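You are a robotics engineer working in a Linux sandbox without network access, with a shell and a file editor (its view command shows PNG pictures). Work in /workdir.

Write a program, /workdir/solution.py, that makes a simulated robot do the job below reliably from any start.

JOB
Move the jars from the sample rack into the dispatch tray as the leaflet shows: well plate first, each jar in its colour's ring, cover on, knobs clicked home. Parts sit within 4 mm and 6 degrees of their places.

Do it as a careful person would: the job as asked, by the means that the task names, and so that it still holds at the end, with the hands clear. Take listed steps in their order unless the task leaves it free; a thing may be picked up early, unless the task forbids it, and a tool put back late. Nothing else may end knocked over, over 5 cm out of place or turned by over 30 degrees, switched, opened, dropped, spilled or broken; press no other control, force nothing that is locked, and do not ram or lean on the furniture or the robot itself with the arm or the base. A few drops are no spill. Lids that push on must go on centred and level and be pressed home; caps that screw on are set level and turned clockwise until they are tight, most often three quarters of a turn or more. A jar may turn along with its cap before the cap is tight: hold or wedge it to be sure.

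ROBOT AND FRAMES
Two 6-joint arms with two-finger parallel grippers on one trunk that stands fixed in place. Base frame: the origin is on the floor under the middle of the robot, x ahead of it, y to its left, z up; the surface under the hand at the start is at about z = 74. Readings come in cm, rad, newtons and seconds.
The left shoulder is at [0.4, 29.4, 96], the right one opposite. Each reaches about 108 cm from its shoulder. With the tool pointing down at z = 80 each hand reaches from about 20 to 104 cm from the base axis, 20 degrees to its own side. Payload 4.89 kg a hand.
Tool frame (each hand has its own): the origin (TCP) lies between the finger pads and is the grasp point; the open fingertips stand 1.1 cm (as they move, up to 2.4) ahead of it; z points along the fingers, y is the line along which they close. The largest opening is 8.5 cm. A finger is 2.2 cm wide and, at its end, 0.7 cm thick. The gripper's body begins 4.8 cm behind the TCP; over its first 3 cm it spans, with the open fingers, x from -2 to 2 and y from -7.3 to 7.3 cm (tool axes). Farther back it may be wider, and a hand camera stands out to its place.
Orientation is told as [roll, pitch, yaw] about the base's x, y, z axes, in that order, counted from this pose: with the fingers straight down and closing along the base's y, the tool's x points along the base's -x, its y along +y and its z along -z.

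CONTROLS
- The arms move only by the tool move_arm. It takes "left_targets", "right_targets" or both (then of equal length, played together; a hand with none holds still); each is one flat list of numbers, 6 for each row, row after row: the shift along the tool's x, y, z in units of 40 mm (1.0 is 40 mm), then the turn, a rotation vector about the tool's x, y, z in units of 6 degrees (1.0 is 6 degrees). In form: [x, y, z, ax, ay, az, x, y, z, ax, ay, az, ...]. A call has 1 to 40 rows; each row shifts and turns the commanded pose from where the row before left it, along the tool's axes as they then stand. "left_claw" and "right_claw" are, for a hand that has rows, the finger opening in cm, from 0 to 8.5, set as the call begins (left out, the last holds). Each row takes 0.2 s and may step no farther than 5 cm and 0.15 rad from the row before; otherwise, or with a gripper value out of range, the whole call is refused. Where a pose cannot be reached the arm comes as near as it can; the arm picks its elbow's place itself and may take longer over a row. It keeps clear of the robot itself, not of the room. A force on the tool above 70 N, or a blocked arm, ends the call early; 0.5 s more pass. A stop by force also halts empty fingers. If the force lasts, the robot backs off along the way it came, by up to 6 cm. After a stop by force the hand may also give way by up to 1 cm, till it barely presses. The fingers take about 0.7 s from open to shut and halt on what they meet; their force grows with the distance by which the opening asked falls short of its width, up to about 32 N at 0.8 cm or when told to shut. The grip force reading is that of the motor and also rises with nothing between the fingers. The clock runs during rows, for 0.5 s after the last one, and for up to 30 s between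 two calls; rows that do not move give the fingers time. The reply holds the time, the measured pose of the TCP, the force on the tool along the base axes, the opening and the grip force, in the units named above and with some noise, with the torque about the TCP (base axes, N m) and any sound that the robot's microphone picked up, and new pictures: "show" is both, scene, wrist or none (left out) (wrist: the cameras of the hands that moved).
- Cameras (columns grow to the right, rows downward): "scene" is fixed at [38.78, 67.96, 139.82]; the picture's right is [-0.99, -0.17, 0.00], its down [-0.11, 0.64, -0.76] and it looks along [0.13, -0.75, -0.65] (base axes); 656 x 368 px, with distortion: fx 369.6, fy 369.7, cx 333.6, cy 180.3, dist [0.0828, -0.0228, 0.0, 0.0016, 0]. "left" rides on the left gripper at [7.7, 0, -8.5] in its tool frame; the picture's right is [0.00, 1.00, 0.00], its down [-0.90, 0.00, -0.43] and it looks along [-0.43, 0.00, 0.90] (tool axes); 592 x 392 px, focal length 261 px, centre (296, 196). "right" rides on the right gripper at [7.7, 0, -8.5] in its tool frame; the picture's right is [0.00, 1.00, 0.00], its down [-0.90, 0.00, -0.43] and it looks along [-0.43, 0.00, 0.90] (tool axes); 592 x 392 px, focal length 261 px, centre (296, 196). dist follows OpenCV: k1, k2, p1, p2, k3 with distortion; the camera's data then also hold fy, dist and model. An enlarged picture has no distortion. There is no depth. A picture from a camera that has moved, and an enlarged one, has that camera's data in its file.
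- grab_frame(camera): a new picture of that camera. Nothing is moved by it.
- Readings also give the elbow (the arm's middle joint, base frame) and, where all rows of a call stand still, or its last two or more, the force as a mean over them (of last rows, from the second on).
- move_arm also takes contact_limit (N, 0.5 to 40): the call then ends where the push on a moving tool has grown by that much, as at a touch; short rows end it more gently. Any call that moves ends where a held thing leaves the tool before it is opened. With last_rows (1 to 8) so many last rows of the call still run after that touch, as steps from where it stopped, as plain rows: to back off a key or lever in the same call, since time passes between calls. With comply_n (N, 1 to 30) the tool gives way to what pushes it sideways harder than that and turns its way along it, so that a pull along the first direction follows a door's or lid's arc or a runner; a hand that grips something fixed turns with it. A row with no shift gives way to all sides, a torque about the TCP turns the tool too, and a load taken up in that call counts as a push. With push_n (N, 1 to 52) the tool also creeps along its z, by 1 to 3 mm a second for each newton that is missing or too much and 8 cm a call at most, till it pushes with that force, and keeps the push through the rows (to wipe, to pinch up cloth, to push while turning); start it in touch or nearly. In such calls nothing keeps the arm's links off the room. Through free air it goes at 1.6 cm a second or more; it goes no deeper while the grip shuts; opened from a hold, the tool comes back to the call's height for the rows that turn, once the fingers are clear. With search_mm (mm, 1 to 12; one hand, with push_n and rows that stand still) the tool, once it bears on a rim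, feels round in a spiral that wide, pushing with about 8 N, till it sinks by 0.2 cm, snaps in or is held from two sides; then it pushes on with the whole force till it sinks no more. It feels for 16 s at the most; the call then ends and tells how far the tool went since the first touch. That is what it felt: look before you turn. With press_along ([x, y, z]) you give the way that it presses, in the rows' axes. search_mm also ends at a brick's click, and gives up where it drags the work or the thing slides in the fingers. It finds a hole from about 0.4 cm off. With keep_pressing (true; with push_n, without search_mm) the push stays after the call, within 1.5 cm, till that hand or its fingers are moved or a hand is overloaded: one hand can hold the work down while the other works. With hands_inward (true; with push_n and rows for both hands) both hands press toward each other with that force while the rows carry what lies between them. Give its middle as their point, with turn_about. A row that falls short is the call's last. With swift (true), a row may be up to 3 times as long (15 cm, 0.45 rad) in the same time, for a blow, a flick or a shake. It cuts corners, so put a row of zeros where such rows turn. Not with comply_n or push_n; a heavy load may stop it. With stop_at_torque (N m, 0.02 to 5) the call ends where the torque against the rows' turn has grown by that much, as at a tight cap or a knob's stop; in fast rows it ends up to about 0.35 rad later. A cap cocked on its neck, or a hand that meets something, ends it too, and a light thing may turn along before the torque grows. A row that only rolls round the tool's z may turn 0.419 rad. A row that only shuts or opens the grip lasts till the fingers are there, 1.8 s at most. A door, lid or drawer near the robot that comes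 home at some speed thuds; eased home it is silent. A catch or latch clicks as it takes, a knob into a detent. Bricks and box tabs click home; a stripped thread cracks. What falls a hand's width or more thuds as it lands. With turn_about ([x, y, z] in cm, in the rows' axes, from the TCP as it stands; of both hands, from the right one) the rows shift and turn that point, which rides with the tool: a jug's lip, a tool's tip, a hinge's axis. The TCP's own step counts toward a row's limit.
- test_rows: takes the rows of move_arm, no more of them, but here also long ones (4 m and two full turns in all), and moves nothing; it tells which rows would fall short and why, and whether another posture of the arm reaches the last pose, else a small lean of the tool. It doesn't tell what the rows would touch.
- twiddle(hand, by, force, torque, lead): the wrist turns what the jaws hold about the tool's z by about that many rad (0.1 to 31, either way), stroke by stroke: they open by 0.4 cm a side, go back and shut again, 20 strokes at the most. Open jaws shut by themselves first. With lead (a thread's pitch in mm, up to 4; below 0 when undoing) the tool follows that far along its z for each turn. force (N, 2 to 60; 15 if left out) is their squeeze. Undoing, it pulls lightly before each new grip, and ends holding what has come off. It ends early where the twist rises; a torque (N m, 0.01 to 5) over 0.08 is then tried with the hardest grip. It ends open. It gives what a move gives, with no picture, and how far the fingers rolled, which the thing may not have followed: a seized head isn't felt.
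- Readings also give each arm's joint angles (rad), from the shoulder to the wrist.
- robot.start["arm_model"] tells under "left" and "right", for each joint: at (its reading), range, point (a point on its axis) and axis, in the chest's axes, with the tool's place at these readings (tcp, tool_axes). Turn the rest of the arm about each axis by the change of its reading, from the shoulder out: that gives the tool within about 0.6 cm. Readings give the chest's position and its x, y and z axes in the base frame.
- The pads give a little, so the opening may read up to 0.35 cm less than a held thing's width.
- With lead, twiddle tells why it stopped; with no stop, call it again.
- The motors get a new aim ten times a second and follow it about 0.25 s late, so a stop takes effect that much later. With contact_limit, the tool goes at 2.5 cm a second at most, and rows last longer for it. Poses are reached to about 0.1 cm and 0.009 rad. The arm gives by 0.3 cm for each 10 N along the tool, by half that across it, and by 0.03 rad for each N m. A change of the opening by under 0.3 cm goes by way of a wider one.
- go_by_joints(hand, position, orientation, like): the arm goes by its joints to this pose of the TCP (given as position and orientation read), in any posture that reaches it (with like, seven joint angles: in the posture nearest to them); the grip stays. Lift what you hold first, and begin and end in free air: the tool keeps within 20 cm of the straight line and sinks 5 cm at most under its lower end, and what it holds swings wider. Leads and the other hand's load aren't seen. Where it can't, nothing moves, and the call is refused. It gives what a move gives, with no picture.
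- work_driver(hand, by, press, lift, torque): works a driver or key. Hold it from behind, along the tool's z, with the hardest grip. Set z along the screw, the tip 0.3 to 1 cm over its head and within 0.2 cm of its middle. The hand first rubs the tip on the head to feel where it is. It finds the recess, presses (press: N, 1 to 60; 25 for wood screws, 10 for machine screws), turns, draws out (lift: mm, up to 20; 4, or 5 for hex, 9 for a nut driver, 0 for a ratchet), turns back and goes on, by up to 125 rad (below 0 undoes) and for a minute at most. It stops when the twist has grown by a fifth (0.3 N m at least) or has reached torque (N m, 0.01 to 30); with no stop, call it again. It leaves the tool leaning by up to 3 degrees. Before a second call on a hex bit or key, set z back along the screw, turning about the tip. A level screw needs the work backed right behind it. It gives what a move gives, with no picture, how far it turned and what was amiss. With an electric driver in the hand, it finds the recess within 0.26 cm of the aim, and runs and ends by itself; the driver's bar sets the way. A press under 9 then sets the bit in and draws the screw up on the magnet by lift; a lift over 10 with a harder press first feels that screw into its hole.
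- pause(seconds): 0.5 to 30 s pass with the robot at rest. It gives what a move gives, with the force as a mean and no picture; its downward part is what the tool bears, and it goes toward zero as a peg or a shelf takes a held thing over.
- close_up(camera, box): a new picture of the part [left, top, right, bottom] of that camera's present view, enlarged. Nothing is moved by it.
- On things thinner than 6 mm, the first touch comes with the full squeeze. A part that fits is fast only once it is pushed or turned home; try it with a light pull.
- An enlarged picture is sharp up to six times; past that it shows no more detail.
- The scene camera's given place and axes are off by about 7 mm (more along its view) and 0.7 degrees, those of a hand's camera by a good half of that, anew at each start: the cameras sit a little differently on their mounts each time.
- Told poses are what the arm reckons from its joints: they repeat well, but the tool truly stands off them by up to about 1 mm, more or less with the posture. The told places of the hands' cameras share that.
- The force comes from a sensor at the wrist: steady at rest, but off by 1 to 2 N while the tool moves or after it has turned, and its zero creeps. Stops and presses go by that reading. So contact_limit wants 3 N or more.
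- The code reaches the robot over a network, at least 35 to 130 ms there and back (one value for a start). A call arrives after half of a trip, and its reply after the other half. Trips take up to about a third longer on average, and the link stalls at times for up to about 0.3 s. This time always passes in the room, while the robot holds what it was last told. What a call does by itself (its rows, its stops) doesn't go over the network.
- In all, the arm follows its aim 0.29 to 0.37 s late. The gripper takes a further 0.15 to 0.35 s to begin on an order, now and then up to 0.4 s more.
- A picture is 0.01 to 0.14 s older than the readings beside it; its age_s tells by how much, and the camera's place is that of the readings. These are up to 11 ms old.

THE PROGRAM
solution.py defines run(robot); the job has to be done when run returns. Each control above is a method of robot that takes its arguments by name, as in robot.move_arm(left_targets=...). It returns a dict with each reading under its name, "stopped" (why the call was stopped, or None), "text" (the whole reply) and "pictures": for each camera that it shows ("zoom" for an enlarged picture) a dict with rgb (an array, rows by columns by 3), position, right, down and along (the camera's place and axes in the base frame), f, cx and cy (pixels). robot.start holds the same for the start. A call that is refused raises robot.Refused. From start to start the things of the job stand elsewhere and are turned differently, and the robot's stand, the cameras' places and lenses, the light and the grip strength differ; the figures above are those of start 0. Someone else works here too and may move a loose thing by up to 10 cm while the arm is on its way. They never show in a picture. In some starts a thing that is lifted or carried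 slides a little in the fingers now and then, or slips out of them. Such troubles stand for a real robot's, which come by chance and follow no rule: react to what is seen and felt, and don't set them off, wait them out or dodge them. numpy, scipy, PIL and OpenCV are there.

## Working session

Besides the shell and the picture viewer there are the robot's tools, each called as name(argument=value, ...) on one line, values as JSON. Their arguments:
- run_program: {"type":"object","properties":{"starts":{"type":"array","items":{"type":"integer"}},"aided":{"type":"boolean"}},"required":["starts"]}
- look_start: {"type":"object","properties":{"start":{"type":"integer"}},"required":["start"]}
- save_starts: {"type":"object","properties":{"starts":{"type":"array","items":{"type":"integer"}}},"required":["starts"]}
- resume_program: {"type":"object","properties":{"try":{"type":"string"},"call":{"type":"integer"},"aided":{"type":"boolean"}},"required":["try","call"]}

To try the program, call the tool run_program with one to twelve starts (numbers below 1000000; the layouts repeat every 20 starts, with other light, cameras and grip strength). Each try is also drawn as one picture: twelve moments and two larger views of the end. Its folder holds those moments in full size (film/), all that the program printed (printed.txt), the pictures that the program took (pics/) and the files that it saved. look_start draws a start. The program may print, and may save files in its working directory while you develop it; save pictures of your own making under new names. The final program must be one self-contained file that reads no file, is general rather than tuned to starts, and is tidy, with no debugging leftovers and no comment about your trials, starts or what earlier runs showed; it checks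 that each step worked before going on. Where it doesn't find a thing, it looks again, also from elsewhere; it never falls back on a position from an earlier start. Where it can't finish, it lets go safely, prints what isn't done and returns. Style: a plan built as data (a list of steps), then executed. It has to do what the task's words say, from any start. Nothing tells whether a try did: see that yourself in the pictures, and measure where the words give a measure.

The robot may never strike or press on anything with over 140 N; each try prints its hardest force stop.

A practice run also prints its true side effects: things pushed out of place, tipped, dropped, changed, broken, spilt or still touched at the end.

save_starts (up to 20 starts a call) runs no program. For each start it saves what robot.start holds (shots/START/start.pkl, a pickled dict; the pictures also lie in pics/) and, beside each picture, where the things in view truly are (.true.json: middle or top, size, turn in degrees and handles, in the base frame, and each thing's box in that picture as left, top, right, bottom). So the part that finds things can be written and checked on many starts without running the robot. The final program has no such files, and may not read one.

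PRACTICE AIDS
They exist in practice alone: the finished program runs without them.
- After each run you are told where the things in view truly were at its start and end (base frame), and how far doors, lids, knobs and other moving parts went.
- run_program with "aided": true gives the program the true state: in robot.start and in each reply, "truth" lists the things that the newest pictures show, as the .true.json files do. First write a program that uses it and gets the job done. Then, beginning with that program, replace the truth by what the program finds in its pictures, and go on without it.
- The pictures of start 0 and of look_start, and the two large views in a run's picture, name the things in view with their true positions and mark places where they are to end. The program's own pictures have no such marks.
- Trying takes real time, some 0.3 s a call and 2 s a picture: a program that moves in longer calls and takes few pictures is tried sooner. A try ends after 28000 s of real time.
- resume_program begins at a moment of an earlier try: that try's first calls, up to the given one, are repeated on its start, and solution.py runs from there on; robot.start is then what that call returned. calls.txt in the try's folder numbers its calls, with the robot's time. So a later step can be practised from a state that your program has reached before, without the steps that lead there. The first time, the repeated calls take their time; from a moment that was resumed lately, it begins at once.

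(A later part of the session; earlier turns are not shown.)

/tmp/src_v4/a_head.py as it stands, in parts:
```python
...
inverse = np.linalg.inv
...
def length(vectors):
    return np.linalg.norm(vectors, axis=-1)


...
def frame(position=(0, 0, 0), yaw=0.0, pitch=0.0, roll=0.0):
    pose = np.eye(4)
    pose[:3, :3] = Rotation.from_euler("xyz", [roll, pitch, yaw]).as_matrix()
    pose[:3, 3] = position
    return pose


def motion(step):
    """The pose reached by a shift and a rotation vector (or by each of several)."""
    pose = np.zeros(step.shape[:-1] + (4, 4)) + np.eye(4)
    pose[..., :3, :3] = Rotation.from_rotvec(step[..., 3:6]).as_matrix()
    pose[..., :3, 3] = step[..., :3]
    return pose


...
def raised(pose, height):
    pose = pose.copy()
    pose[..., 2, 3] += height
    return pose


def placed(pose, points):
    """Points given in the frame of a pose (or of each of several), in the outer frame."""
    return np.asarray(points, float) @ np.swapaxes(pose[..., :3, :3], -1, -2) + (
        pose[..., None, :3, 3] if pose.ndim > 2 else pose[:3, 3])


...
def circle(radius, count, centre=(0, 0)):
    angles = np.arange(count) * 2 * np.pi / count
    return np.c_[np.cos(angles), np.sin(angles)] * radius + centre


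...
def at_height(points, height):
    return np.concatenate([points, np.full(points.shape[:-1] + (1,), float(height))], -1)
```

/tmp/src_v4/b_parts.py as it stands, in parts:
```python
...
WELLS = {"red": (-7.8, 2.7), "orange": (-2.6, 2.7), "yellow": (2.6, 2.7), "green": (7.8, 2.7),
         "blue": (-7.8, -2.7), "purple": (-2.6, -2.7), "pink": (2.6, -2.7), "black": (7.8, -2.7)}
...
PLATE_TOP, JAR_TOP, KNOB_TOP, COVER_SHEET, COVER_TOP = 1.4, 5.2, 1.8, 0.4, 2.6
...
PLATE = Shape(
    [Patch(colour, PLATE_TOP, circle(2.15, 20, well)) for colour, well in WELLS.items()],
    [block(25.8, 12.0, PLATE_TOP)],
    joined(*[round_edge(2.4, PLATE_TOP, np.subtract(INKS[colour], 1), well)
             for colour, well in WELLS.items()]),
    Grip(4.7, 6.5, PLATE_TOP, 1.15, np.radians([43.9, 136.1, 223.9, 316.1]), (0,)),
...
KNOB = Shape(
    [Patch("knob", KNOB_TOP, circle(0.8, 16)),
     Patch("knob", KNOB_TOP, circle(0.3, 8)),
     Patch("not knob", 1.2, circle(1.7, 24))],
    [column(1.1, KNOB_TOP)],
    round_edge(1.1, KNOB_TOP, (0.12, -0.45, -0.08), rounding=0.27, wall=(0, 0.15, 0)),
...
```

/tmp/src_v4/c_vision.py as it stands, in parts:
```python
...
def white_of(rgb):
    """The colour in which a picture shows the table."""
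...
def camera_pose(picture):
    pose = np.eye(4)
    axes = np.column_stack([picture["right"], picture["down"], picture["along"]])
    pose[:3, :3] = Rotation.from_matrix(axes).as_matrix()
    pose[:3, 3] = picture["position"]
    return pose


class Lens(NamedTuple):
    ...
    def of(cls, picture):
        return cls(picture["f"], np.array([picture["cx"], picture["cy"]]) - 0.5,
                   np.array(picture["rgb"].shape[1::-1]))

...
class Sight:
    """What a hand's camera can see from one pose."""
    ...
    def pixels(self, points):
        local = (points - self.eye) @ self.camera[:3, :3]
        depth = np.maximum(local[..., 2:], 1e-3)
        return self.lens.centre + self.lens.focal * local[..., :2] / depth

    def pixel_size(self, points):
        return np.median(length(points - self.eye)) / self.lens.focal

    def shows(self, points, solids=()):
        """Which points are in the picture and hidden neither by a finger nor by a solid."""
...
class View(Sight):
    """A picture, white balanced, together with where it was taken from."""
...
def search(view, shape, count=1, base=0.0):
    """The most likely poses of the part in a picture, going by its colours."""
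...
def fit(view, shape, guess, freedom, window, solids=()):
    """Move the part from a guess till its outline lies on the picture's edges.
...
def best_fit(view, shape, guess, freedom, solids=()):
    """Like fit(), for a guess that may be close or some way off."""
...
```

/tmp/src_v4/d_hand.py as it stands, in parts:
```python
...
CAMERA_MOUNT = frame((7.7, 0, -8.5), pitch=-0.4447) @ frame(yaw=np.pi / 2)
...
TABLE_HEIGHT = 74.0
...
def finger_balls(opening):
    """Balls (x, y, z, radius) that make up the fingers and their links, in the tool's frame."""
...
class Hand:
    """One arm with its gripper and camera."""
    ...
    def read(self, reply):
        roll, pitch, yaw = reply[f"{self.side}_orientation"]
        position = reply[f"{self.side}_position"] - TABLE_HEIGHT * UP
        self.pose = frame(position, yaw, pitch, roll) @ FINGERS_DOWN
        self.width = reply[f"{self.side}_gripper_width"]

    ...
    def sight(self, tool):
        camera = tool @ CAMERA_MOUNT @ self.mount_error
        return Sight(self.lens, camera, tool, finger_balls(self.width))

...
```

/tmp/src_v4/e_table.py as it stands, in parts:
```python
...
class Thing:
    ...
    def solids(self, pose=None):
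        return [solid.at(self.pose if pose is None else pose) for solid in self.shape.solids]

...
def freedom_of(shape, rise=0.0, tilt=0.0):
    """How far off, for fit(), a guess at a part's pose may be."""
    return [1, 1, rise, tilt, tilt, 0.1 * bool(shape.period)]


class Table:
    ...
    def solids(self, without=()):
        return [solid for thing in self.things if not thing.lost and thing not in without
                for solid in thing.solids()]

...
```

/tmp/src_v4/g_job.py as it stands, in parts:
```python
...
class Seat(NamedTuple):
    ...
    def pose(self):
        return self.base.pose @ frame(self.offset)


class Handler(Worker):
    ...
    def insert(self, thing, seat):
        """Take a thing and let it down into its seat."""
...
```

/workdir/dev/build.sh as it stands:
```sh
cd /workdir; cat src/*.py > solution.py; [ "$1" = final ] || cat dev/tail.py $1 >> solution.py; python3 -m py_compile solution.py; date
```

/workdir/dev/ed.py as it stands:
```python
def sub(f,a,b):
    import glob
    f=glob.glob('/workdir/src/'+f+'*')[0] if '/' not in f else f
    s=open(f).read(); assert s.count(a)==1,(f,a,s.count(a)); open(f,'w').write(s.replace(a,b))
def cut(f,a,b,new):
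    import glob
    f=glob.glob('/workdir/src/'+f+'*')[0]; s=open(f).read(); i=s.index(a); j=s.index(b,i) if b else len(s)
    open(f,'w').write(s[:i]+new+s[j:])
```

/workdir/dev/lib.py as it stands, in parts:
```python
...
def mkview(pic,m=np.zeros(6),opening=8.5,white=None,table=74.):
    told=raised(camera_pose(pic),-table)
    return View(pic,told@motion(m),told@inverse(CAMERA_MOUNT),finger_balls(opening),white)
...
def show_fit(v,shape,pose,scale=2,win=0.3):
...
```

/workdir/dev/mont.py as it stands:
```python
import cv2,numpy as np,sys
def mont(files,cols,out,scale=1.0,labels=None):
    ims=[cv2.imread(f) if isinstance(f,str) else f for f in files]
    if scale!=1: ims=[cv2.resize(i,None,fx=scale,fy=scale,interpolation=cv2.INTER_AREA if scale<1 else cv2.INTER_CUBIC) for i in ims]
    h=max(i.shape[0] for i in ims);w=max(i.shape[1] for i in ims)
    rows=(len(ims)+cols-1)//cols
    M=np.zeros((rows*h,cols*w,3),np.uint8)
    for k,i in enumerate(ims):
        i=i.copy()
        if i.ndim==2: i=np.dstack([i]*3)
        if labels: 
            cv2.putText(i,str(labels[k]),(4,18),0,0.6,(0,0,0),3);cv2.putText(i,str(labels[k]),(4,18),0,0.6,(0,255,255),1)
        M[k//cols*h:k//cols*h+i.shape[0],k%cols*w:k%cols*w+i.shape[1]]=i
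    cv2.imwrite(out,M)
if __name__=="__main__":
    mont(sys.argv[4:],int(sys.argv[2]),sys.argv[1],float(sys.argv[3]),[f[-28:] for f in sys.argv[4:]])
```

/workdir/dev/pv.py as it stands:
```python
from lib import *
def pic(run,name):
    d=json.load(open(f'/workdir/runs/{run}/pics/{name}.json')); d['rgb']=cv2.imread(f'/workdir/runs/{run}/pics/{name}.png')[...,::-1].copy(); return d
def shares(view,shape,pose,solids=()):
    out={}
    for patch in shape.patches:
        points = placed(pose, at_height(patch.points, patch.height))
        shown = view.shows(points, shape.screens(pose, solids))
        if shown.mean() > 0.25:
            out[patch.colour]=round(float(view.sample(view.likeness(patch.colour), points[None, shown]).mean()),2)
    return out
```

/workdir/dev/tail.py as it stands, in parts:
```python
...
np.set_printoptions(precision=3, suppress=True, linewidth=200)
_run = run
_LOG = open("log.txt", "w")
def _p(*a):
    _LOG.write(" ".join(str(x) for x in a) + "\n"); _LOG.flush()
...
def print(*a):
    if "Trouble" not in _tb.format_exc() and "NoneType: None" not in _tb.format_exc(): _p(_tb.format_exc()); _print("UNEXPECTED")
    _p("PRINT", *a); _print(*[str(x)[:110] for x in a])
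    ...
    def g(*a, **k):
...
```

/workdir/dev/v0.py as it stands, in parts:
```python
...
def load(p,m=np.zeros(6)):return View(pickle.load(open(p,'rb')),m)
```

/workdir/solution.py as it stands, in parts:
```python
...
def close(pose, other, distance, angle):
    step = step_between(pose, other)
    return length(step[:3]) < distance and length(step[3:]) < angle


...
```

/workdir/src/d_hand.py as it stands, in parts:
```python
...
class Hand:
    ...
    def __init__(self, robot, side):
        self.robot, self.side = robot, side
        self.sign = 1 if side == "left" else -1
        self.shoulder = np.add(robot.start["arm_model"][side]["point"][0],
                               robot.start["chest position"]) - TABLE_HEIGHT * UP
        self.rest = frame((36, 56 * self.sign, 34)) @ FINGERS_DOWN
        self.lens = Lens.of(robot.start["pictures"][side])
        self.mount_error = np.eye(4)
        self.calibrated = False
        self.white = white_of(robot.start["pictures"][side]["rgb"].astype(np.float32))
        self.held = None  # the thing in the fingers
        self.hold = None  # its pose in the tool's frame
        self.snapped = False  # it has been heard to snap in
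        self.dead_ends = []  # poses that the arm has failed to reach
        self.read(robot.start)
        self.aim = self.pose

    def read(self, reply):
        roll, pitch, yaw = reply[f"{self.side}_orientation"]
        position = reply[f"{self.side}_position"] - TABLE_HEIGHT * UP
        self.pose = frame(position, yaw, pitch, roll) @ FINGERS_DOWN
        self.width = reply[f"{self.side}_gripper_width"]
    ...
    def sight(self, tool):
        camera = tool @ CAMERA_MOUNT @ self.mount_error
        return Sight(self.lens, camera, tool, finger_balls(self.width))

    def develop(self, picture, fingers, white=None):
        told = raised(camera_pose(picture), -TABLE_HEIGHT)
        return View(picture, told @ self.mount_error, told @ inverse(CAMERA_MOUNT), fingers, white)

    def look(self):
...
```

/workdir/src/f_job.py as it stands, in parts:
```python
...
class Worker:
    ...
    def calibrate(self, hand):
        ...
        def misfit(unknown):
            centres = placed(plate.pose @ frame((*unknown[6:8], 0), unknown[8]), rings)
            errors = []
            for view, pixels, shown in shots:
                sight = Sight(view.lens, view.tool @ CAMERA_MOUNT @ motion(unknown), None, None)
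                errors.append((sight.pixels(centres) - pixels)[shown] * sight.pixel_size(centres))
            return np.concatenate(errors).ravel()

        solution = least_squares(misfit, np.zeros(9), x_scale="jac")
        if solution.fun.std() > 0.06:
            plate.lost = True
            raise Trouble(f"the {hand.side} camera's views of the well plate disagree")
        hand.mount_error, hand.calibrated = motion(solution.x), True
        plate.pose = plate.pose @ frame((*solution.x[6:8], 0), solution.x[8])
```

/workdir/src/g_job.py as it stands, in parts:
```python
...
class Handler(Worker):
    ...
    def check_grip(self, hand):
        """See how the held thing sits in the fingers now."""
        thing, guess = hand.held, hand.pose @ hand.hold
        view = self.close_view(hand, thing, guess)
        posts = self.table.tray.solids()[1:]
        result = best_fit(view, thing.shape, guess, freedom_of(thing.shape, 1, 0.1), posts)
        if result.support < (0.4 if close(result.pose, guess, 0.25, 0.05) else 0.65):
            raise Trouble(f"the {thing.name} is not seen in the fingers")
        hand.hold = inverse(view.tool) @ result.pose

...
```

```bash
cd /workdir/dev; cat > /tmp/q3.py <<'E'
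import sys,os; sys.path.insert(0,'/workdir/dev')
from lib import *
n=0
for run in sorted(os.listdir('../runs')):
    if run[:3] not in ('035','036','037','024','022') : continue
    rec=pickle.load(open('/workdir/runs/%s/rec.pkl'%run,'rb'))
    for p in rec['pics']:
        h=rec['states'][p['n']-1]['hands'][p['side']=='right']
        tool=raised(camera_pose(p),-74)@inverse(CAMERA_MOUNT); n+=1
        if length((tool-h['pose'])[:3,3])>0.27: print(run,p['n'],p['side'],p['by'][-3:],'base',(tool-h['pose'])[:3,3],' aim->cam base',(tool-h['aim'])[:3,3],p.get('age_s'))
print(n)
E
python3 /tmp/q3.py; grep -n "#1[4-9] \|#2[0-3] " ../runs/035_start109/log.txt | cut -c1-200; grep -n "develop\|camera_pose\|\.picture" ../src/*.py
```

```text
2656
33:    #14 t58.4 left 23  [57.49, 36.33, 99.96] [0.002, 0.003, 1.835] F [-3.3, 1.0, -1.9] w 8.51 0.0  
35:    fit view#15 Fit([44.93 37.96 -0.92 | r-0.0 p-0.2 y16.5] sup 1.00 shown 1.00 doubt 0.017) moved [-0.533  0.485 -0.92  -0.    -0.004 -0.   ]
36:    #16 t61.0 left 7  [45.59, 37.65, 99.95] [0.002, -0.002, 1.834] F [-3.0, 1.1, -2.6] w 8.51 0.0  
37:    fit view#17 Fit([44.89 37.93 -0.88 | r0.1 p-0.1 y16.5] sup 1.00 shown 1.00 doubt 0.010) moved [-0.583  0.465 -0.882  0.002 -0.002  0.   ]
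38:    #18 t64.0 left 9  [45.6, 37.67, 83.46] [0.002, -0.002, 1.834] F [-3.1, 1.8, -2.1] w 8.51 0.1  
39:    fit view#19 Fit([44.85 38.00 -0.95 | r-0.0 p-0.1 y16.5] sup 0.99 shown 0.97 doubt 0.009) moved [-0.596  0.547 -0.949 -0.    -0.002  0.   ]
40:    #20 t72.5 left 37  [45.64, 37.65, 83.5] [-0.002, -0.003, -1.307] F [2.4, -0.7, 0.8] w 8.51 0.0  
41:    fit view#21 Fit([45.46 37.08 -0.91 | r0.1 p0.1 y16.5] sup 0.99 shown 0.97 doubt 0.009) moved [-0.277 -0.509 -0.914  0.001  0.002  0.001]
42:    #22 t75.5 left 9  [45.55, 37.63, 100.01] [-0.002, -0.003, -1.307] F [2.5, -1.1, 0.8] w 8.51 0.1  
43:    fit view#23 Fit([45.42 37.14 -0.91 | r0.1 p0.1 y16.5] sup 1.00 shown 1.00 doubt 0.010) moved [-0.301 -0.443 -0.908  0.001  0.002  0.001]
../src/c_vision.py:38:def camera_pose(picture):
../src/c_vision.py:99:        self.picture = picture
../src/d_hand.py:206:    def develop(self, picture, fingers, white=None):
../src/d_hand.py:207:        told = raised(camera_pose(picture), -TABLE_HEIGHT)
../src/d_hand.py:212:        view = self.develop(picture, finger_balls(self.width))
../src/d_hand.py:225:        return self.develop(picture, sight.fingers, self.white)
../src/g_job.py:344:        views = [hand.develop(view.picture, view.fingers) for view in self.overviews[hand]]
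```

```bash
cd /workdir/dev; python3 - <<'E'
from ed import sub
sub('d_','''        self.lens = Lens.of(robot.start["pictures"][side])
        self.mount_error = np.eye(4)
        self.calibrated = False
        self.white = white_of(robot.start["pictures"][side]["rgb"].astype(np.float32))
''','''        self.read(robot.start)
        self.aim = self.pose
        picture = robot.start["pictures"][side]
        self.lens, self.white = Lens.of(picture), white_of(picture["rgb"].astype(np.float32))
        self.mount = inverse(self.pose) @ raised(camera_pose(picture), -TABLE_HEIGHT)
        self.calibrated = False
''')
sub('d_','''failed to reach
        self.read(robot.start)
        self.aim = self.pose
''','''failed to reach
''')
sub('d_','''        camera = tool @ CAMERA_MOUNT @ self.mount_error
        return Sight(self.lens, camera, tool, finger_balls(self.width))

    def develop(self, picture, fingers, white=None):
        told = raised(camera_pose(picture), -TABLE_HEIGHT)
        return View(picture, told @ self.mount_error, told @ inverse(CAMERA_MOUNT), fingers, white)
''','''        return Sight(self.lens, tool @ self.mount, tool, finger_balls(self.width))

    def develop(self, picture, sight, white=None):
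        return View(picture, sight.tool @ self.mount, sight.tool, sight.fingers, white)
''')
sub('d_','''self.develop(picture, finger_balls(self.width))''','''self.develop(picture, self.sight(self.pose))''')
sub('d_','''self.develop(picture, sight.fingers, self.white)''','''self.develop(picture, sight, self.white)''')
sub('g_','''hand.develop(view.picture, view.fingers)''','''hand.develop(view.picture, view)''')
sub('f_','''view.tool @ CAMERA_MOUNT @ motion(unknown), None, None)''','''view.camera @ motion(unknown), view.tool, view.fingers)''')
sub('f_','''hand.mount_error, hand.calibrated = motion(solution.x), True''','''hand.mount, hand.calibrated = hand.mount @ motion(solution.x), True''')
sub('/workdir/dev/tail.py','''_run = run
''','''_run = run
Hand.mount_error = property(lambda s: inverse(CAMERA_MOUNT) @ s.mount)
''')
E
cd ..; grep -n "mount_error\|CAMERA_MOUNT" src/*.py; awk 'length>100' src/*.py; bash dev/build.sh; sed -n 20,36p runs/038_start130/calls.txt; sed -n '/== set the well/,/line_up/p' runs/039_start130/log.txt | grep "#\|TRUE" | sed 's/^ *//' | cut -c1-210;  ls runs/038_start130/pics | grep png | head -24 | tr '\n' ' '
```

```text
src/d_hand.py:4:CAMERA_MOUNT = frame((7.7, 0, -8.5), pitch=-0.4447) @ frame(yaw=np.pi / 2)
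src/d_hand.py:96:        camera = (poses @ CAMERA_MOUNT)[:, :3, 3] - self.shoulder
src/f_job.py:111:            camera = tool @ CAMERA_MOUNT
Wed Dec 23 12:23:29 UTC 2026
20 54.7 s move_arm
21 54.8 s close_up
22 57.5 s move_arm
23 57.6 s close_up
24 74.3 s move_arm
25 74.5 s grab_frame
26 76.1 s move_arm
27 79.5 s move_arm
28 79.6 s grab_frame
29 81.7 s move_arm
30 83.5 s move_arm
31 87.2 s move_arm
32 87.3 s grab_frame
33 90.8 s move_arm
34 90.9 s grab_frame
35 93.8 s move_arm
36 93.9 s grab_frame
#24 t83.7 left 15  [54.92, 17.74, 99.52] [0.0, 0.0, 2.089] F [1.6, 2.9, -0.6] w 8.53 0.0  
TRUE sample rack [65.6, -6.8, 74.8] yaw 1.0 tilt 0 in tool [26.61  2.88 24.72]
< look_at  -> view#25
fit view#25 Fit([54.97 17.55 0.00 | r-0.0 p-0.0 y-85.8] sup 0.98 shown 0.94 doubt 0.027) moved [ 0.118  0.029  0.    -0.    -0.    -0.001]
bestfit view#25 Fit([54.97 17.55 0.00 | r-0.0 p-0.0 y-85.8] sup 0.98 shown 0.94 doubt 0.027) moved [ 0.118  0.029  0.    -0.    -0.    -0.001]
< locate_tray  -> view#25
#26 t85.7 left 2 {'left_claw': 6.5} [54.92, 17.74, 99.52] [0.0, 0.0, 2.089] F [1.9, 2.5, -0.6] w 6.53 0.1  
#27 t89.2 left 13  [61.36, 41.76, 83.54] [-0.001, 0.0, 2.419] F [1.5, 2.3, -0.6] w 6.53 0.1  
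fit view#28 Fit([61.35 41.80 -0.00 | r-0.0 p-0.0 y2.7] sup 1.00 shown 0.96 doubt 0.010) moved [ 0.006  0.022 -0.    -0.    -0.    -0.   ]
bestfit view#28 Fit([61.35 41.80 -0.00 | r-0.0 p-0.0 y2.7] sup 1.00 shown 0.96 doubt 0.010) moved [ 0.006  0.022 -0.    -0.    -0.    -0.   ]
#29 t91.5 left 6  [61.39, 41.82, 78.6] [-0.001, 0.0, 2.419] F [1.8, 3.0, 0.3] w 6.53 0.1  
#30 t93.4 left 6 {'contact_limit': 5} [61.41, 41.81, 76.41] [-0.001, 0.0, 2.419] F [0.0, -0.3, -0.5] w 6.53 0.0  
fit view#31 Fit([61.35 41.80 -0.01 | r-0.0 p-0.0 y2.7] sup 1.00 shown 0.77 doubt 0.009) moved [-0.006 -0.001 -0.014 -0.    -0.     0.   ]
#32 t95.2 left 2 {'left_claw': 3.5} [61.41, 41.81, 76.43] [-0.001, 0.0, 2.419] F [-0.1, -0.2, -1.0] w 4.55 29.8  
#33 t97.0 left 5  [61.36, 41.8, 78.93] [-0.001, 0.0, 2.419] F [-0.3, -0.3, -4.2] w 4.55 30.2  
TRUE well plate [61.3, 41.8, 77.2] yaw 2.0 tilt 0 in tool [-0.05  0.04  1.73]
000_left.png 000_right.png 000_scene.png 006_left.png 009_left.png 011_left.png 014_left.png 016_left.png 019_zoom.png 021_zoom.png 024_zoom.png 027_zoom.png 029_zoom.png 032_left.png 036_left.png 041_left.png 043_left.png 046_left.png 048_left.png 052_left.png 058_left.png 059_left.png 063_left.png 067_left.png 
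```

```bash
cd /workdir/runs/038_start130/pics; python3 - <<'E'
import cv2,numpy as np,json
n=['036','043','046']
im=[cv2.imread(f'{k}_left.png') for k in n]
for k in n: print(json.load(open(f'{k}_left.json'))['position'])
cv2.imwrite('/tmp/q.png',np.hstack(im))
E
cd ../../038_start132; sed -n 235,290p calls.txt | tr '\n' ';'; ls pics | grep png | tail -32 | tr '\n' ' '
```

```text
[66.97, 36.77, 91.96]
[67.08, 36.84, 91.85]
[67.2, 36.85, 107.34]
235 457.8 s move_arm;236 463.9 s move_arm;237 464.0 s grab_frame;238 464.1 s close_up;239 469.6 s move_arm;240 471.1 s move_arm;241 473.2 s move_arm;242 475.4 s move_arm;243 475.4 s grab_frame;244 480.2 s move_arm;245 480.3 s grab_frame;246 485.1 s move_arm;247 485.1 s grab_frame;248 487.8 s move_arm;249 487.9 s close_up;250 492.8 s move_arm;251 492.8 s close_up;252 497.7 s move_arm;253 497.8 s close_up;254 500.4 s move_arm;255 500.5 s close_up;256 507.1 s move_arm;257 510.2 s move_arm;258 511.9 s move_arm;259 513.6 s move_arm;260 516.5 s move_arm;261 519.0 s move_arm;262 520.6 s move_arm;263 522.8 s move_arm;264 525.1 s move_arm;265 525.2 s grab_frame;266 530.0 s move_arm;267 530.1 s grab_frame;268 536.1 s move_arm;269 536.2 s grab_frame;270 539.0 s move_arm;271 539.1 s close_up;272 543.9 s move_arm;273 544.0 s close_up;274 546.2 s move_arm;275 546.3 s close_up;276 552.3 s move_arm;277 552.4 s close_up;278 557.8 s move_arm;279 557.8 s grab_frame;280 558.1 s close_up;281 560.5 s move_arm;282 562.4 s move_arm;283 562.5 s close_up;284 564.0 s move_arm;285 565.7 s move_arm;286 569.8 s move_arm;287 569.8 s grab_frame;288 570.0 s close_up;289 571.3 s move_arm;290 573.3 s move_arm;254_left.png 258_left.png 262_left.png 263_zoom.png 266_zoom.png 270_left.png 271_zoom.png 277_left.png 279_left.png 281_left.png 283_zoom.png 285_zoom.png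 287_zoom.png 290_zoom.png 300_left.png 303_left.png 305_left.png 307_zoom.png 309_zoom.png 311_zoom.png 313_zoom.png 315_left.png 316_zoom.png 320_zoom.png 324_left.png 325_zoom.png 334_left.png 335_zoom.png 339_zoom.png 343_left.png 344_zoom.png 353_left.png 
```

View /tmp/q.png

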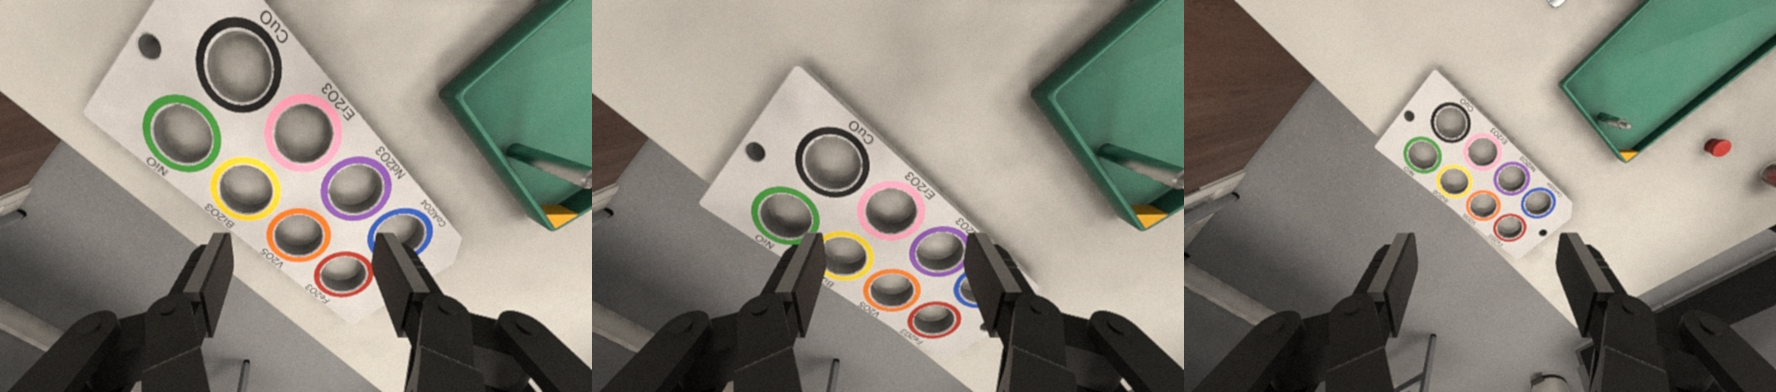

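```bash
cd /workdir/runs/038_start132/pics; python3 - <<'E'
import cv2,numpy as np,json
n=['266','271','283','307']
im=[cv2.resize(cv2.imread(f'{k}_zoom.png'),(444,294)) for k in n]
cv2.imwrite('/tmp/q.png',np.hstack(im))
E
```

```text
(no output)
```

View /tmp/q.png

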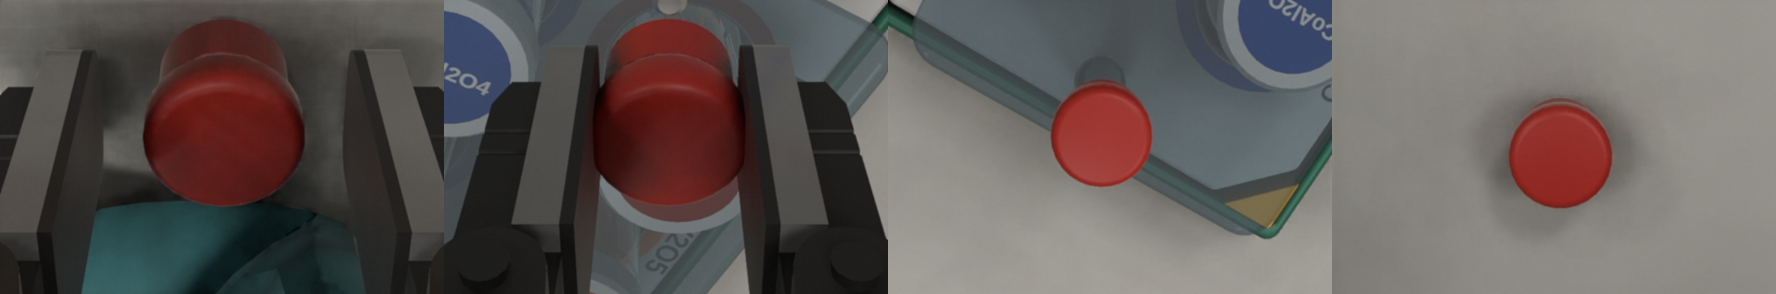

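run_program(starts=[127,109], aided=true)

```text
start 127: the program ran to its end; ended at 569 s after 274 calls; force stops 0; side effects: none; picture: runs/040_start127/film.png
truly, at the start (base frame, cm): dispatch tray middle [45.6, 12.9, 77.6], turned -10.0 degrees; well plate middle [44.7, 31.6, 74.7], turned 171.0 degrees; red powder jar middle [56.0, 0.2, 76.6], turned -24.0 degrees; orange powder jar middle [63.8, -13.4, 77.0], turned -112.0 degrees; yellow powder jar middle [75.3, -21.2, 76.6], turned -105.0 degrees; green powder jar middle [52.8, -13.8, 77.0], turned -158.0 degrees; blue powder jar middle [69.3, -13.2, 77.0], turned -89.0 degrees; purple powder jar middle [45.9, -21.3, 76.6], turned -14.0 degrees; pink powder jar middle [79.3, -14.4, 76.6], turned 104.0 degrees; black powder jar middle [47.3, -7.6, 76.6], turned -77.0 degrees; jar cover middle [67.5, 13.0, 75.3], turned -90.0 degrees; press knob middle [49.3, -1.3, 74.9], turned 53.0 degrees; press knob middle [25.8, -0.1, 74.9], turned 46.0 degrees; teal t-shirt middle [56.9, -33.6, 78.6], its own corners (two of the hem, then the upper outer ends) [[66.7, -37.9, 74.2], [63.5, -36.0, 74.1], [66.5, -29.6, 77.1], [66.5, -31.1, 74.4]], the middle of its top edge [51.0, -31.5, 81.9], 12% lying open; sample rack middle [60.9, -10.7, 74.8], turned 2.0 degrees; leaflet middle [84.6, 13.0, 87.3], turned -92.0 degrees
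truly, at the end (base frame, cm): dispatch tray middle [45.6, 12.9, 77.6], turned -10.0 degrees; well plate middle [45.7, 12.9, 75.4], turned -9.0 degrees; red powder jar middle [38.4, 16.7, 77.3], turned -58.0 degrees; orange powder jar middle [43.6, 16.0, 77.3], turned -121.0 degrees; yellow powder jar middle [48.7, 15.1, 77.3], turned -54.0 degrees; green powder jar middle [53.9, 14.3, 77.3], turned -137.0 degrees; blue powder jar middle [37.5, 11.6, 77.3], turned -113.0 degrees; purple powder jar middle [42.8, 10.6, 77.3], turned 177.0 degrees; pink powder jar middle [47.9, 9.7, 77.3], turned 174.0 degrees; black powder jar middle [52.9, 9.0, 77.3], turned 39.0 degrees; jar cover middle [45.7, 12.9, 81.2], turned -10.0 degrees; press knob middle [33.9, 14.8, 81.2], turned 139.0 degrees; press knob middle [57.4, 10.9, 81.2], turned 46.0 degrees; teal t-shirt middle [56.9, -33.6, 78.6], its own corners (two of the hem, then the upper outer ends) [[66.7, -37.9, 74.2], [63.5, -36.0, 74.1], [66.5, -29.6, 77.1], [66.5, -31.1, 74.4]], the middle of its top edge [51.0, -31.5, 81.9], 12% lying open
The tray is packed.
cpu 78 s, 106 pictures, 279 MB

start 109: the program ran to its end; ended at 555 s after 270 calls; force stops 0; side effects: none; picture: runs/040_start109/film.png
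truly, at the start (base frame, cm): dispatch tray middle [41.3, 13.5, 77.6], turned -179.0 degrees; well plate middle [45.1, 37.6, 74.7], turned 17.0 degrees; red powder jar middle [93.8, -7.6, 76.6], turned 3.0 degrees; orange powder jar middle [49.4, -10.6, 76.6], turned -90.0 degrees; yellow powder jar middle [74.8, -2.2, 77.0], turned 1.0 degrees; green powder jar middle [52.2, -2.3, 76.6], turned 11.0 degrees; blue powder jar middle [79.5, -16.1, 76.6], turned -143.0 degrees; purple powder jar middle [62.1, 13.7, 76.6], turned 88.0 degrees; pink powder jar middle [35.3, -13.1, 76.6], turned 161.0 degrees; black powder jar middle [42.4, -1.4, 76.6], turned 6.0 degrees; jar cover middle [72.2, 18.7, 75.3], turned -85.0 degrees; press knob middle [36.5, 0.1, 74.9], turned -97.0 degrees; press knob middle [56.4, 24.7, 74.9], turned 35.0 degrees; teal t-shirt middle [61.9, -28.6, 78.6], its own corners (two of the hem, then the upper outer ends) [[71.7, -32.9, 74.2], [68.5, -31.0, 74.1], [71.5, -24.6, 77.1], [71.5, -26.1, 74.4]], the middle of its top edge [56.0, -26.5, 81.9], 12% lying open; sample rack middle [66.5, -5.0, 74.8], turned 0.0 degrees; leaflet middle [92.0, 20.2, 87.3], turned -89.0 degrees
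truly, at the end (base frame, cm): dispatch tray middle [41.3, 13.5, 77.6], turned -179.0 degrees; well plate middle [41.3, 13.5, 75.4], turned -179.0 degrees; red powder jar middle [49.2, 10.9, 77.3], turned -11.0 degrees; orange powder jar middle [43.9, 10.9, 77.3], turned -13.0 degrees; yellow powder jar middle [38.7, 10.8, 77.3], turned 2.0 degrees; green powder jar middle [33.5, 10.8, 77.3], turned 1.0 degrees; blue powder jar middle [49.1, 16.3, 77.3], turned -92.0 degrees; purple powder jar middle [43.9, 16.3, 77.3], turned 78.0 degrees; pink powder jar middle [38.6, 16.2, 77.3], turned -169.0 degrees; black powder jar middle [33.6, 16.1, 77.3], turned -34.0 degrees; jar cover middle [41.3, 13.6, 81.2], turned 1.0 degrees; press knob middle [29.4, 13.3, 81.2], turned -141.0 degrees; press knob middle [53.2, 13.7, 81.2], turned -10.0 degrees
The tray is packed.
cpu 73 s, 104 pictures, 274 MB
```

```bash
cd /workdir/dev; cat >> pv.py <<'E'
def calib(run,side='left'):
    import os
    names=[os.path.basename(f)[:-4] for f in sorted(glob.glob(f'/workdir/runs/{run}/pics/*.png'))]
    zs=[n for n in names if 'zoom' in n][:10]; zs=zs[:5] if side=='left' else zs[5:]
    white=white_of(pic(run,'000_'+side)['rgb'].astype(np.float32)); rings = at_height(np.array([*WELLS.values()]), PLATE_TOP); shots=[]
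    base=0 if side=='left' else 0.7
    for n in zs:
        v=mkview(pic(run,n),white=white); P=search(v,PLATE,base=base)[0]; r=fit(v,PLATE,P,freedom_of(PLATE,1,0.05),0.35); c=placed(r.pose,rings); shots.append((v,v.pixels(c),v.shows(c)))
    def misfit(u):
        c=placed(P@frame((*u[6:8],0),u[8]),rings); e=[]
        for v,px,sh in shots:
            s=Sight(v.lens,v.camera@motion(u),None,None); e.append((s.pixels(c)-px)[sh]*s.pixel_size(c))
        return np.concatenate(e).ravel()
    s=least_squares(misfit,np.zeros(9),x_scale='jac'); return s.x[:6],s.fun.std()
E
cat > /tmp/q4.py <<'E'
import sys; sys.path.insert(0,'/workdir/dev')
from pv import *
run='038_start132'; m,e=calib(run); print(m,e)
w=white_of(pic(run,'262_left')['rgb'].astype(np.float32))
v0=mkview(pic(run,'263_zoom'),m,3.6,w); r=best_fit(v0,KNOB,frame((71.2,-9.1,0)),freedom_of(KNOB,0.5)); print(r.pose[:3,3],r.support)
v1=mkview(pic(run,'266_zoom'),m,3.6,w); r1=fit(v1,KNOB,r.pose,freedom_of(KNOB,0.2),0.3); hold=inverse(v1.tool)@r1.pose; print(r1.pose[:3,3],r1.support,hold[:3,3],hold[:3,2]); hold[1,3]=0
w=white_of(pic(run,'270_left')['rgb'].astype(np.float32))
v2=mkview(pic(run,'271_zoom'),m,2.1,w); r2=best_fit(v2,KNOB,v2.tool@hold,freedom_of(KNOB,1,0.1)); h2=inverse(v2.tool)@r2.pose; print(r2.support,r2.shown,h2[:3,3],h2[:3,2])
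r3=fit(v2,KNOB,v2.tool@hold,freedom_of(KNOB,1,0.1),0.15);h3=inverse(v2.tool)@r3.pose; print(r3.support,h3[:3,3],h3[:3,2])
r4=fit(v2,KNOB,v2.tool@hold,[0.03,0.03,0.03,0.005,0.005,0],0.15);h4=inverse(v2.tool)@r4.pose; print(r4.support,h4[:3,3],h4[:3,2])
cv2.imwrite('/tmp/q.png',np.hstack([show_fit(v1,KNOB,r1.pose,1,0.1)[0],show_fit(v2,KNOB,v2.tool@hold,1,0.1)[0],show_fit(v2,KNOB,r2.pose,1,0.1)[0]]))
E
python3 /tmp/q4.py; for s in 127 109; do grep -c search_mm ../runs/040_start$s/log.txt; done
```

```text
[-0.051 -0.331 -0.14  -0.    -0.001 -0.   ] 0.008028543305172298
[71.144 -9.248  0.007] 0.9791666666666666
[71.138 -9.287 -0.028] 0.9791666666666666 [0.155 0.008 2.759] [ 0.003 -0.002 -1.   ]
0.9210526315789473 0.7916666666666666 [0.172 0.002 2.747] [-0.005 -0.009 -1.   ]
0.9210526315789473 [0.172 0.002 2.747] [-0.005 -0.009 -1.   ]
0.9210526315789473 [ 0.159 -0.001  2.759] [ 0.002 -0.002 -1.   ]
0
0
```

View /tmp/q.png

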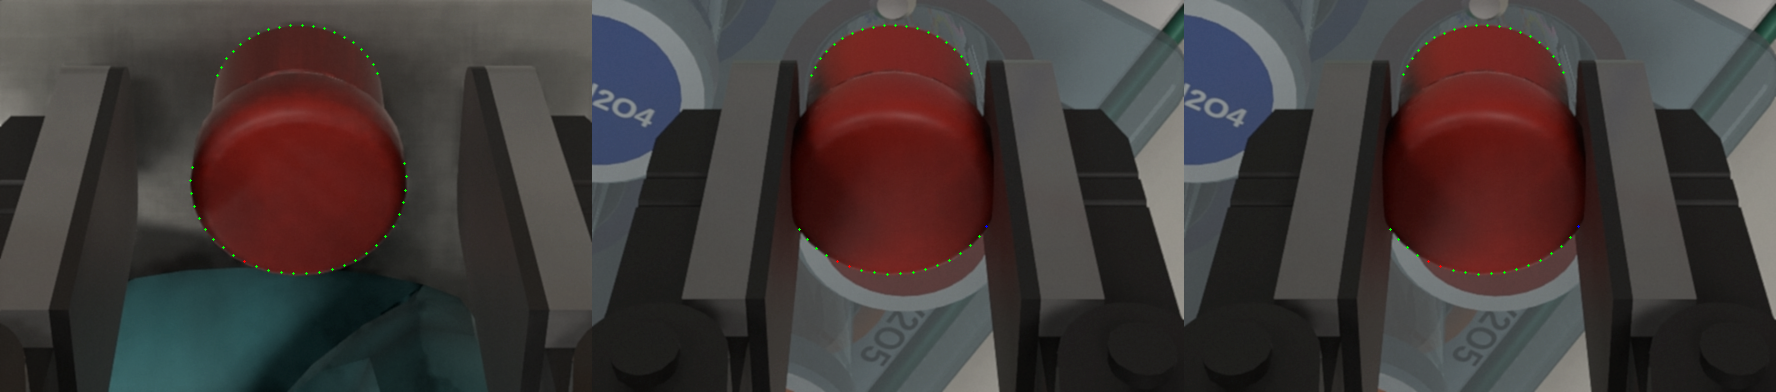

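```bash
cd /workdir/dev; cat >> /tmp/q4.py <<'E'
for wd in (2.0,2.05,2.1,2.2):
  v2=mkview(pic(run,'271_zoom'),m,wd,w); g=v2.tool@hold
  starts = [((0, 0), window) for window in (0.15, 0.4, 1.0)]+[(shift, 0.25) for shift in (*circle(0.35, 6), *circle(0.75, 12))]
  for i,(sh,win) in enumerate(starts):
    r=fit(v2,KNOB,g@frame((*sh,0)),freedom_of(KNOB,1,0.1),win); h=inverse(v2.tool)@r.pose
    if r.support>0.8: print(wd,i,round(r.support,2),round(r.shown,2),h[:3,3],h[:3,2])
E
python3 /tmp/q4.py | tail -n +7
```

```text
2.0 0 0.94 0.75 [0.172 0.002 2.747] [-0.005 -0.009 -1.   ]
2.0 1 0.89 0.75 [ 0.617 -0.016  1.94 ] [ 0.07   0.101 -0.992]
2.0 2 0.89 0.75 [ 0.614 -0.017  1.946] [ 0.067  0.103 -0.992]
2.0 3 0.89 0.75 [ 0.618 -0.005  1.945] [ 0.065  0.122 -0.99 ]
2.0 4 0.82 0.71 [0.174 0.004 2.74 ] [ 0.003 -0.018 -1.   ]
2.0 7 0.84 0.77 [ 0.635 -0.028  1.922] [ 0.06   0.105 -0.993]
2.0 8 0.86 0.77 [ 0.611 -0.005  1.957] [ 0.063  0.119 -0.991]
2.0 9 0.87 0.65 [0.628 0.005 1.943] [ 0.057  0.114 -0.992]
2.0 12 0.86 0.46 [ 1.098 -0.197  1.735] [ 0.032  0.164 -0.986]
2.0 18 0.86 0.75 [ 0.626 -0.016  1.906] [ 0.086  0.095 -0.992]
2.0 19 0.88 0.69 [0.652 0.015 1.914] [ 0.054  0.109 -0.993]
2.0 20 0.83 0.62 [0.677 0.023 1.9  ] [ 0.039  0.109 -0.993]
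2.05 0 0.95 0.77 [0.172 0.002 2.747] [-0.005 -0.009 -1.   ]
2.05 1 0.89 0.77 [ 0.61  -0.019  1.948] [ 0.07   0.115 -0.991]
2.05 2 0.84 0.77 [ 0.593 -0.023  1.99 ] [ 0.052  0.125 -0.991]
2.05 3 0.86 0.77 [ 0.613 -0.013  1.946] [ 0.069  0.129 -0.989]
2.05 7 0.85 0.81 [ 0.633 -0.029  1.928] [ 0.055  0.111 -0.992]
2.05 8 0.84 0.79 [ 0.608 -0.013  1.954] [ 0.069  0.126 -0.99 ]
2.05 9 0.87 0.65 [0.628 0.005 1.943] [ 0.057  0.114 -0.992]
2.05 12 0.83 0.48 [ 1.184 -0.177  1.636] [ 0.034  0.145 -0.989]
2.05 15 0.81 0.65 [ 0.157 -0.004  2.76 ] [ 0.01   0.015 -1.   ]
2.05 18 0.84 0.77 [ 0.63  -0.016  1.898] [ 0.089  0.093 -0.992]
2.05 19 0.88 0.71 [0.646 0.017 1.921] [ 0.058  0.103 -0.993]
2.05 20 0.83 0.62 [0.677 0.023 1.9  ] [ 0.039  0.109 -0.993]
2.1 0 0.92 0.79 [0.172 0.002 2.747] [-0.005 -0.009 -1.   ]
2.1 1 0.87 0.79 [ 0.61  -0.019  1.948] [ 0.071  0.114 -0.991]
2.1 2 0.82 0.79 [ 0.594 -0.022  1.987] [ 0.053  0.125 -0.991]
2.1 3 0.86 0.77 [ 0.613 -0.013  1.946] [ 0.069  0.129 -0.989]
2.1 7 0.85 0.83 [ 0.628 -0.022  1.931] [ 0.059  0.106 -0.993]
2.1 8 0.84 0.79 [ 0.608 -0.013  1.954] [ 0.069  0.126 -0.99 ]
2.1 15 0.81 0.65 [ 0.157 -0.004  2.76 ] [ 0.01   0.015 -1.   ]
2.1 16 0.81 0.65 [ 0.162 -0.002  2.751] [ 0.01   0.012 -1.   ]
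2.1 18 0.85 0.81 [ 0.617 -0.021  1.933] [ 0.07   0.118 -0.991]
2.1 19 0.88 0.71 [0.646 0.017 1.921] [ 0.058  0.103 -0.993]
2.1 20 0.83 0.62 [0.677 0.023 1.9  ] [ 0.039  0.109 -0.993]
2.2 0 0.88 0.83 [0.172 0.002 2.747] [-0.005 -0.009 -1.   ]
2.2 1 0.85 0.83 [ 0.606 -0.022  1.958] [ 0.066  0.125 -0.99 ]
2.2 2 0.82 0.83 [ 0.602 -0.024  1.973] [ 0.054  0.131 -0.99 ]
2.2 3 0.84 0.79 [ 0.608 -0.013  1.955] [ 0.068  0.126 -0.99 ]
2.2 7 0.83 0.88 [ 0.62  -0.016  1.939] [ 0.063  0.103 -0.993]
2.2 8 0.88 0.83 [ 0.598 -0.007  1.964] [ 0.073  0.118 -0.99 ]
2.2 15 0.81 0.65 [ 0.157 -0.004  2.76 ] [ 0.01   0.015 -1.   ]
2.2 18 0.81 0.88 [ 0.61  -0.012  1.937] [ 0.076  0.108 -0.991]
2.2 20 0.84 0.65 [0.677 0.023 1.899] [ 0.039  0.11  -0.993]
```

```bash
cd /workdir/dev; python3 - <<'E'
from ed import sub
sub('g_','''        posts = self.table.tray.solids()[1:]
        result = best_fit(view, thing.shape, guess, freedom_of(thing.shape, 1, 0.1), posts)
''','''        posts, freedom = self.table.tray.solids()[1:], freedom_of(thing.shape, 1, 0.1)
        result = fit(view, thing.shape, guess, freedom, 0.15, posts)
        if result.support < 0.75:
            result = best_fit(view, thing.shape, guess, freedom, posts)
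''')
E
cd ..; python3 - <<'E'
import re,glob
# in past debug logs: grip checks where the first narrow fit had >=0.75 but another one won
n=0
for f in sorted(glob.glob('/workdir/runs/0[2-4]*/log.txt')):
    L=open(f).read().split('\n')
    for i,l in enumerate(L):
        if '> check_grip' in l:
            j=next((k for k in range(i,min(i+30,len(L))) if 'bestfit' in L[k]),None)
            if j is None or ' fit ' not in L[i+1]: continue
            n+=1
            a=float(re.search(r'sup (\S+)',L[i+1])[1]); b=float(re.search(r'sup (\S+)',L[j])[1])
            if a>=0.75 and b>a: print(f[14:27],a,b,L[i+1].split('moved')[1],L[j].split('moved')[1])
print(n)
E
```

```text
021_start21/l 0.79 0.92  [-0.149 -0.069  0.002  0.     0.     0.   ]  [-0.167 -0.06   0.022 -0.001  0.     0.   ]
021_start29/l 0.88 1.0  [ 0.041  0.023 -0.001  0.001  0.002  0.   ]  [ 0.061  0.052 -0.014  0.003  0.002 -0.   ]
021_start29/l 0.88 0.95  [ 0.007  0.011  0.035 -0.002  0.001  0.   ]  [ 0.032  0.043  0.02   0.     0.001 -0.   ]
021_start32/l 0.86 0.91  [ 0.089  0.016  0.021 -0.     0.001  0.   ]  [ 0.09   0.014  0.02  -0.     0.     0.   ]
022_start40/l 0.92 1.0  [-0.08   0.073  0.073  0.005  0.003  0.   ]  [-0.099  0.067  0.062  0.005  0.005  0.   ]
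022_start40/l 0.92 1.0  [-0.057 -0.021  0.005  0.001 -0.002  0.   ]  [-0.078 -0.016  0.015  0.001  0.001  0.   ]
022_start42/l 0.92 1.0  [-0.003  0.022  0.022  0.002  0.003 -0.   ]  [-0.007  0.032  0.021  0.004  0.004  0.   ]
022_start42/l 0.79 1.0  [-0.405 -0.839 -0.196 -0.056  0.063 -0.   ]  [-0.041 -0.013 -0.361 -0.001 -0.002 -0.   ]
022_start51/l 0.9 0.95  [-0.016 -0.038 -0.039 -0.013  0.005 -0.   ]  [-0.026 -0.036 -0.02  -0.003  0.003  0.   ]
022_start54/l 0.9 1.0  [ 0.026  0.012 -0.021 -0.    -0.    -0.   ]  [ 0.043  0.015 -0.03   0.001 -0.002 -0.   ]
022_start55/l 0.76 0.86  [-0.033  0.045 -0.006  0.018  0.014 -0.   ]  [-0.041  0.043 -0.007  0.033  0.027  0.   ]
023_start61/l 0.88 0.95  [-0.145 -0.094  0.017 -0.002  0.005 -0.   ]  [-0.146 -0.094  0.019 -0.003  0.004 -0.   ]
023_start63/l 0.9 0.95  [ 0.027 -0.046 -0.023 -0.     0.009 -0.   ]  [ 0.037 -0.075 -0.03  -0.058  0.002  0.   ]
023_start64/l 0.8 0.88  [-0.106 -0.123  0.023  0.019 -0.008  0.   ]  [-0.105 -0.128  0.015  0.012 -0.001 -0.   ]
023_start65/l 0.9 1.0  [-0.048 -0.02   0.014  0.     0.003 -0.   ]  [-0.057  0.001  0.003  0.002  0.005  0.   ]
023_start65/l 0.92 1.0  [-0.003  0.034  0.002 -0.001 -0.003  0.   ]  [-0.012  0.056 -0.01   0.001 -0.002  0.   ]
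023_start68/l 0.9 0.98  [ 0.007  0.02   0.016 -0.001  0.     0.   ]  [ 0.029  0.032  0.003  0.001 -0.002 -0.   ]
023_start70/l 0.88 0.97  [-0.117 -0.07   0.004  0.007 -0.002  0.   ]  [-0.118 -0.07   0.006  0.007 -0.003  0.   ]
024_start53/l 0.85 0.9  [ 0.163  0.125 -0.029  0.004  0.003 -0.   ]  [ 0.164  0.124 -0.031  0.001  0.004 -0.   ]
024_start53/l 0.82 0.88  [ 0.014  0.153 -0.029  0.002  0.     0.   ]  [ 0.016  0.154 -0.031  0.003  0.    -0.   ]
024_start53/l 0.8 0.92  [ 0.02   0.169 -0.047  0.011  0.017  0.   ]  [ 0.019  0.167 -0.045  0.009  0.017 -0.   ]
024_start53/l 0.8 0.88  [-0.076  0.135 -0.039 -0.003 -0.002 -0.   ]  [-0.075  0.135 -0.041 -0.004 -0.002 -0.   ]
024_start64/l 0.85 0.9  [-0.083 -0.15  -0.011 -0.     0.004  0.   ]  [-0.082 -0.149 -0.01   0.001  0.001 -0.   ]
024_start64/l 0.83 0.95  [-0.066 -0.163 -0.039  0.006  0.003 -0.   ]  [-0.058 -0.163 -0.045  0.017 -0.019  0.   ]
024_start66/l 0.85 0.96  [0.049 0.049 0.001 0.005 0.009 0.   ]  [ 0.178 -0.088  0.184 -0.021 -0.019  0.   ]
024_start68/l 0.92 1.0  [ 0.016  0.013 -0.018 -0.    -0.001  0.   ]  [ 0.03   0.027 -0.027  0.002 -0.002  0.   ]
024_start70/l 0.92 1.0  [ 0.024  0.02   0.028 -0.    -0.     0.   ]  [0.028 0.043 0.017 0.003 0.    0.   ]
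029_start64/l 0.84 0.93  [ 0.012  0.097 -0.025 -0.     0.003 -0.   ]  [ 0.011  0.095 -0.023 -0.001  0.002  0.   ]
037_start122/ 0.9 0.95  [ 0.104 -0.06  -0.012 -0.002 -0.003 -0.   ]  [ 0.096 -0.057 -0.022 -0.009  0.019  0.   ]
040_start109/ 0.88 0.95  [-0.013 -0.036  0.017 -0.002  0.002 -0.   ]  [-0.011 -0.046  0.017 -0.004  0.002 -0.   ]
959
```

```bash
cd /workdir/dev; python3 - <<'E'
from ed import sub
sub('g_','''        if result.support < 0.75:
            result = best_fit(''','''        if result.support < 0.75 or not close(result.pose, guess, 0.25, 0.05):
            result = best_fit(''')
E
cd ..; awk 'length>100' src/*.py; bash dev/build.sh final; cp solution.py /tmp/final_v5.py; rm -rf /tmp/src_v5; cp -r src /tmp/src_v5
```

```text
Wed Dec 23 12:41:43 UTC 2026
```

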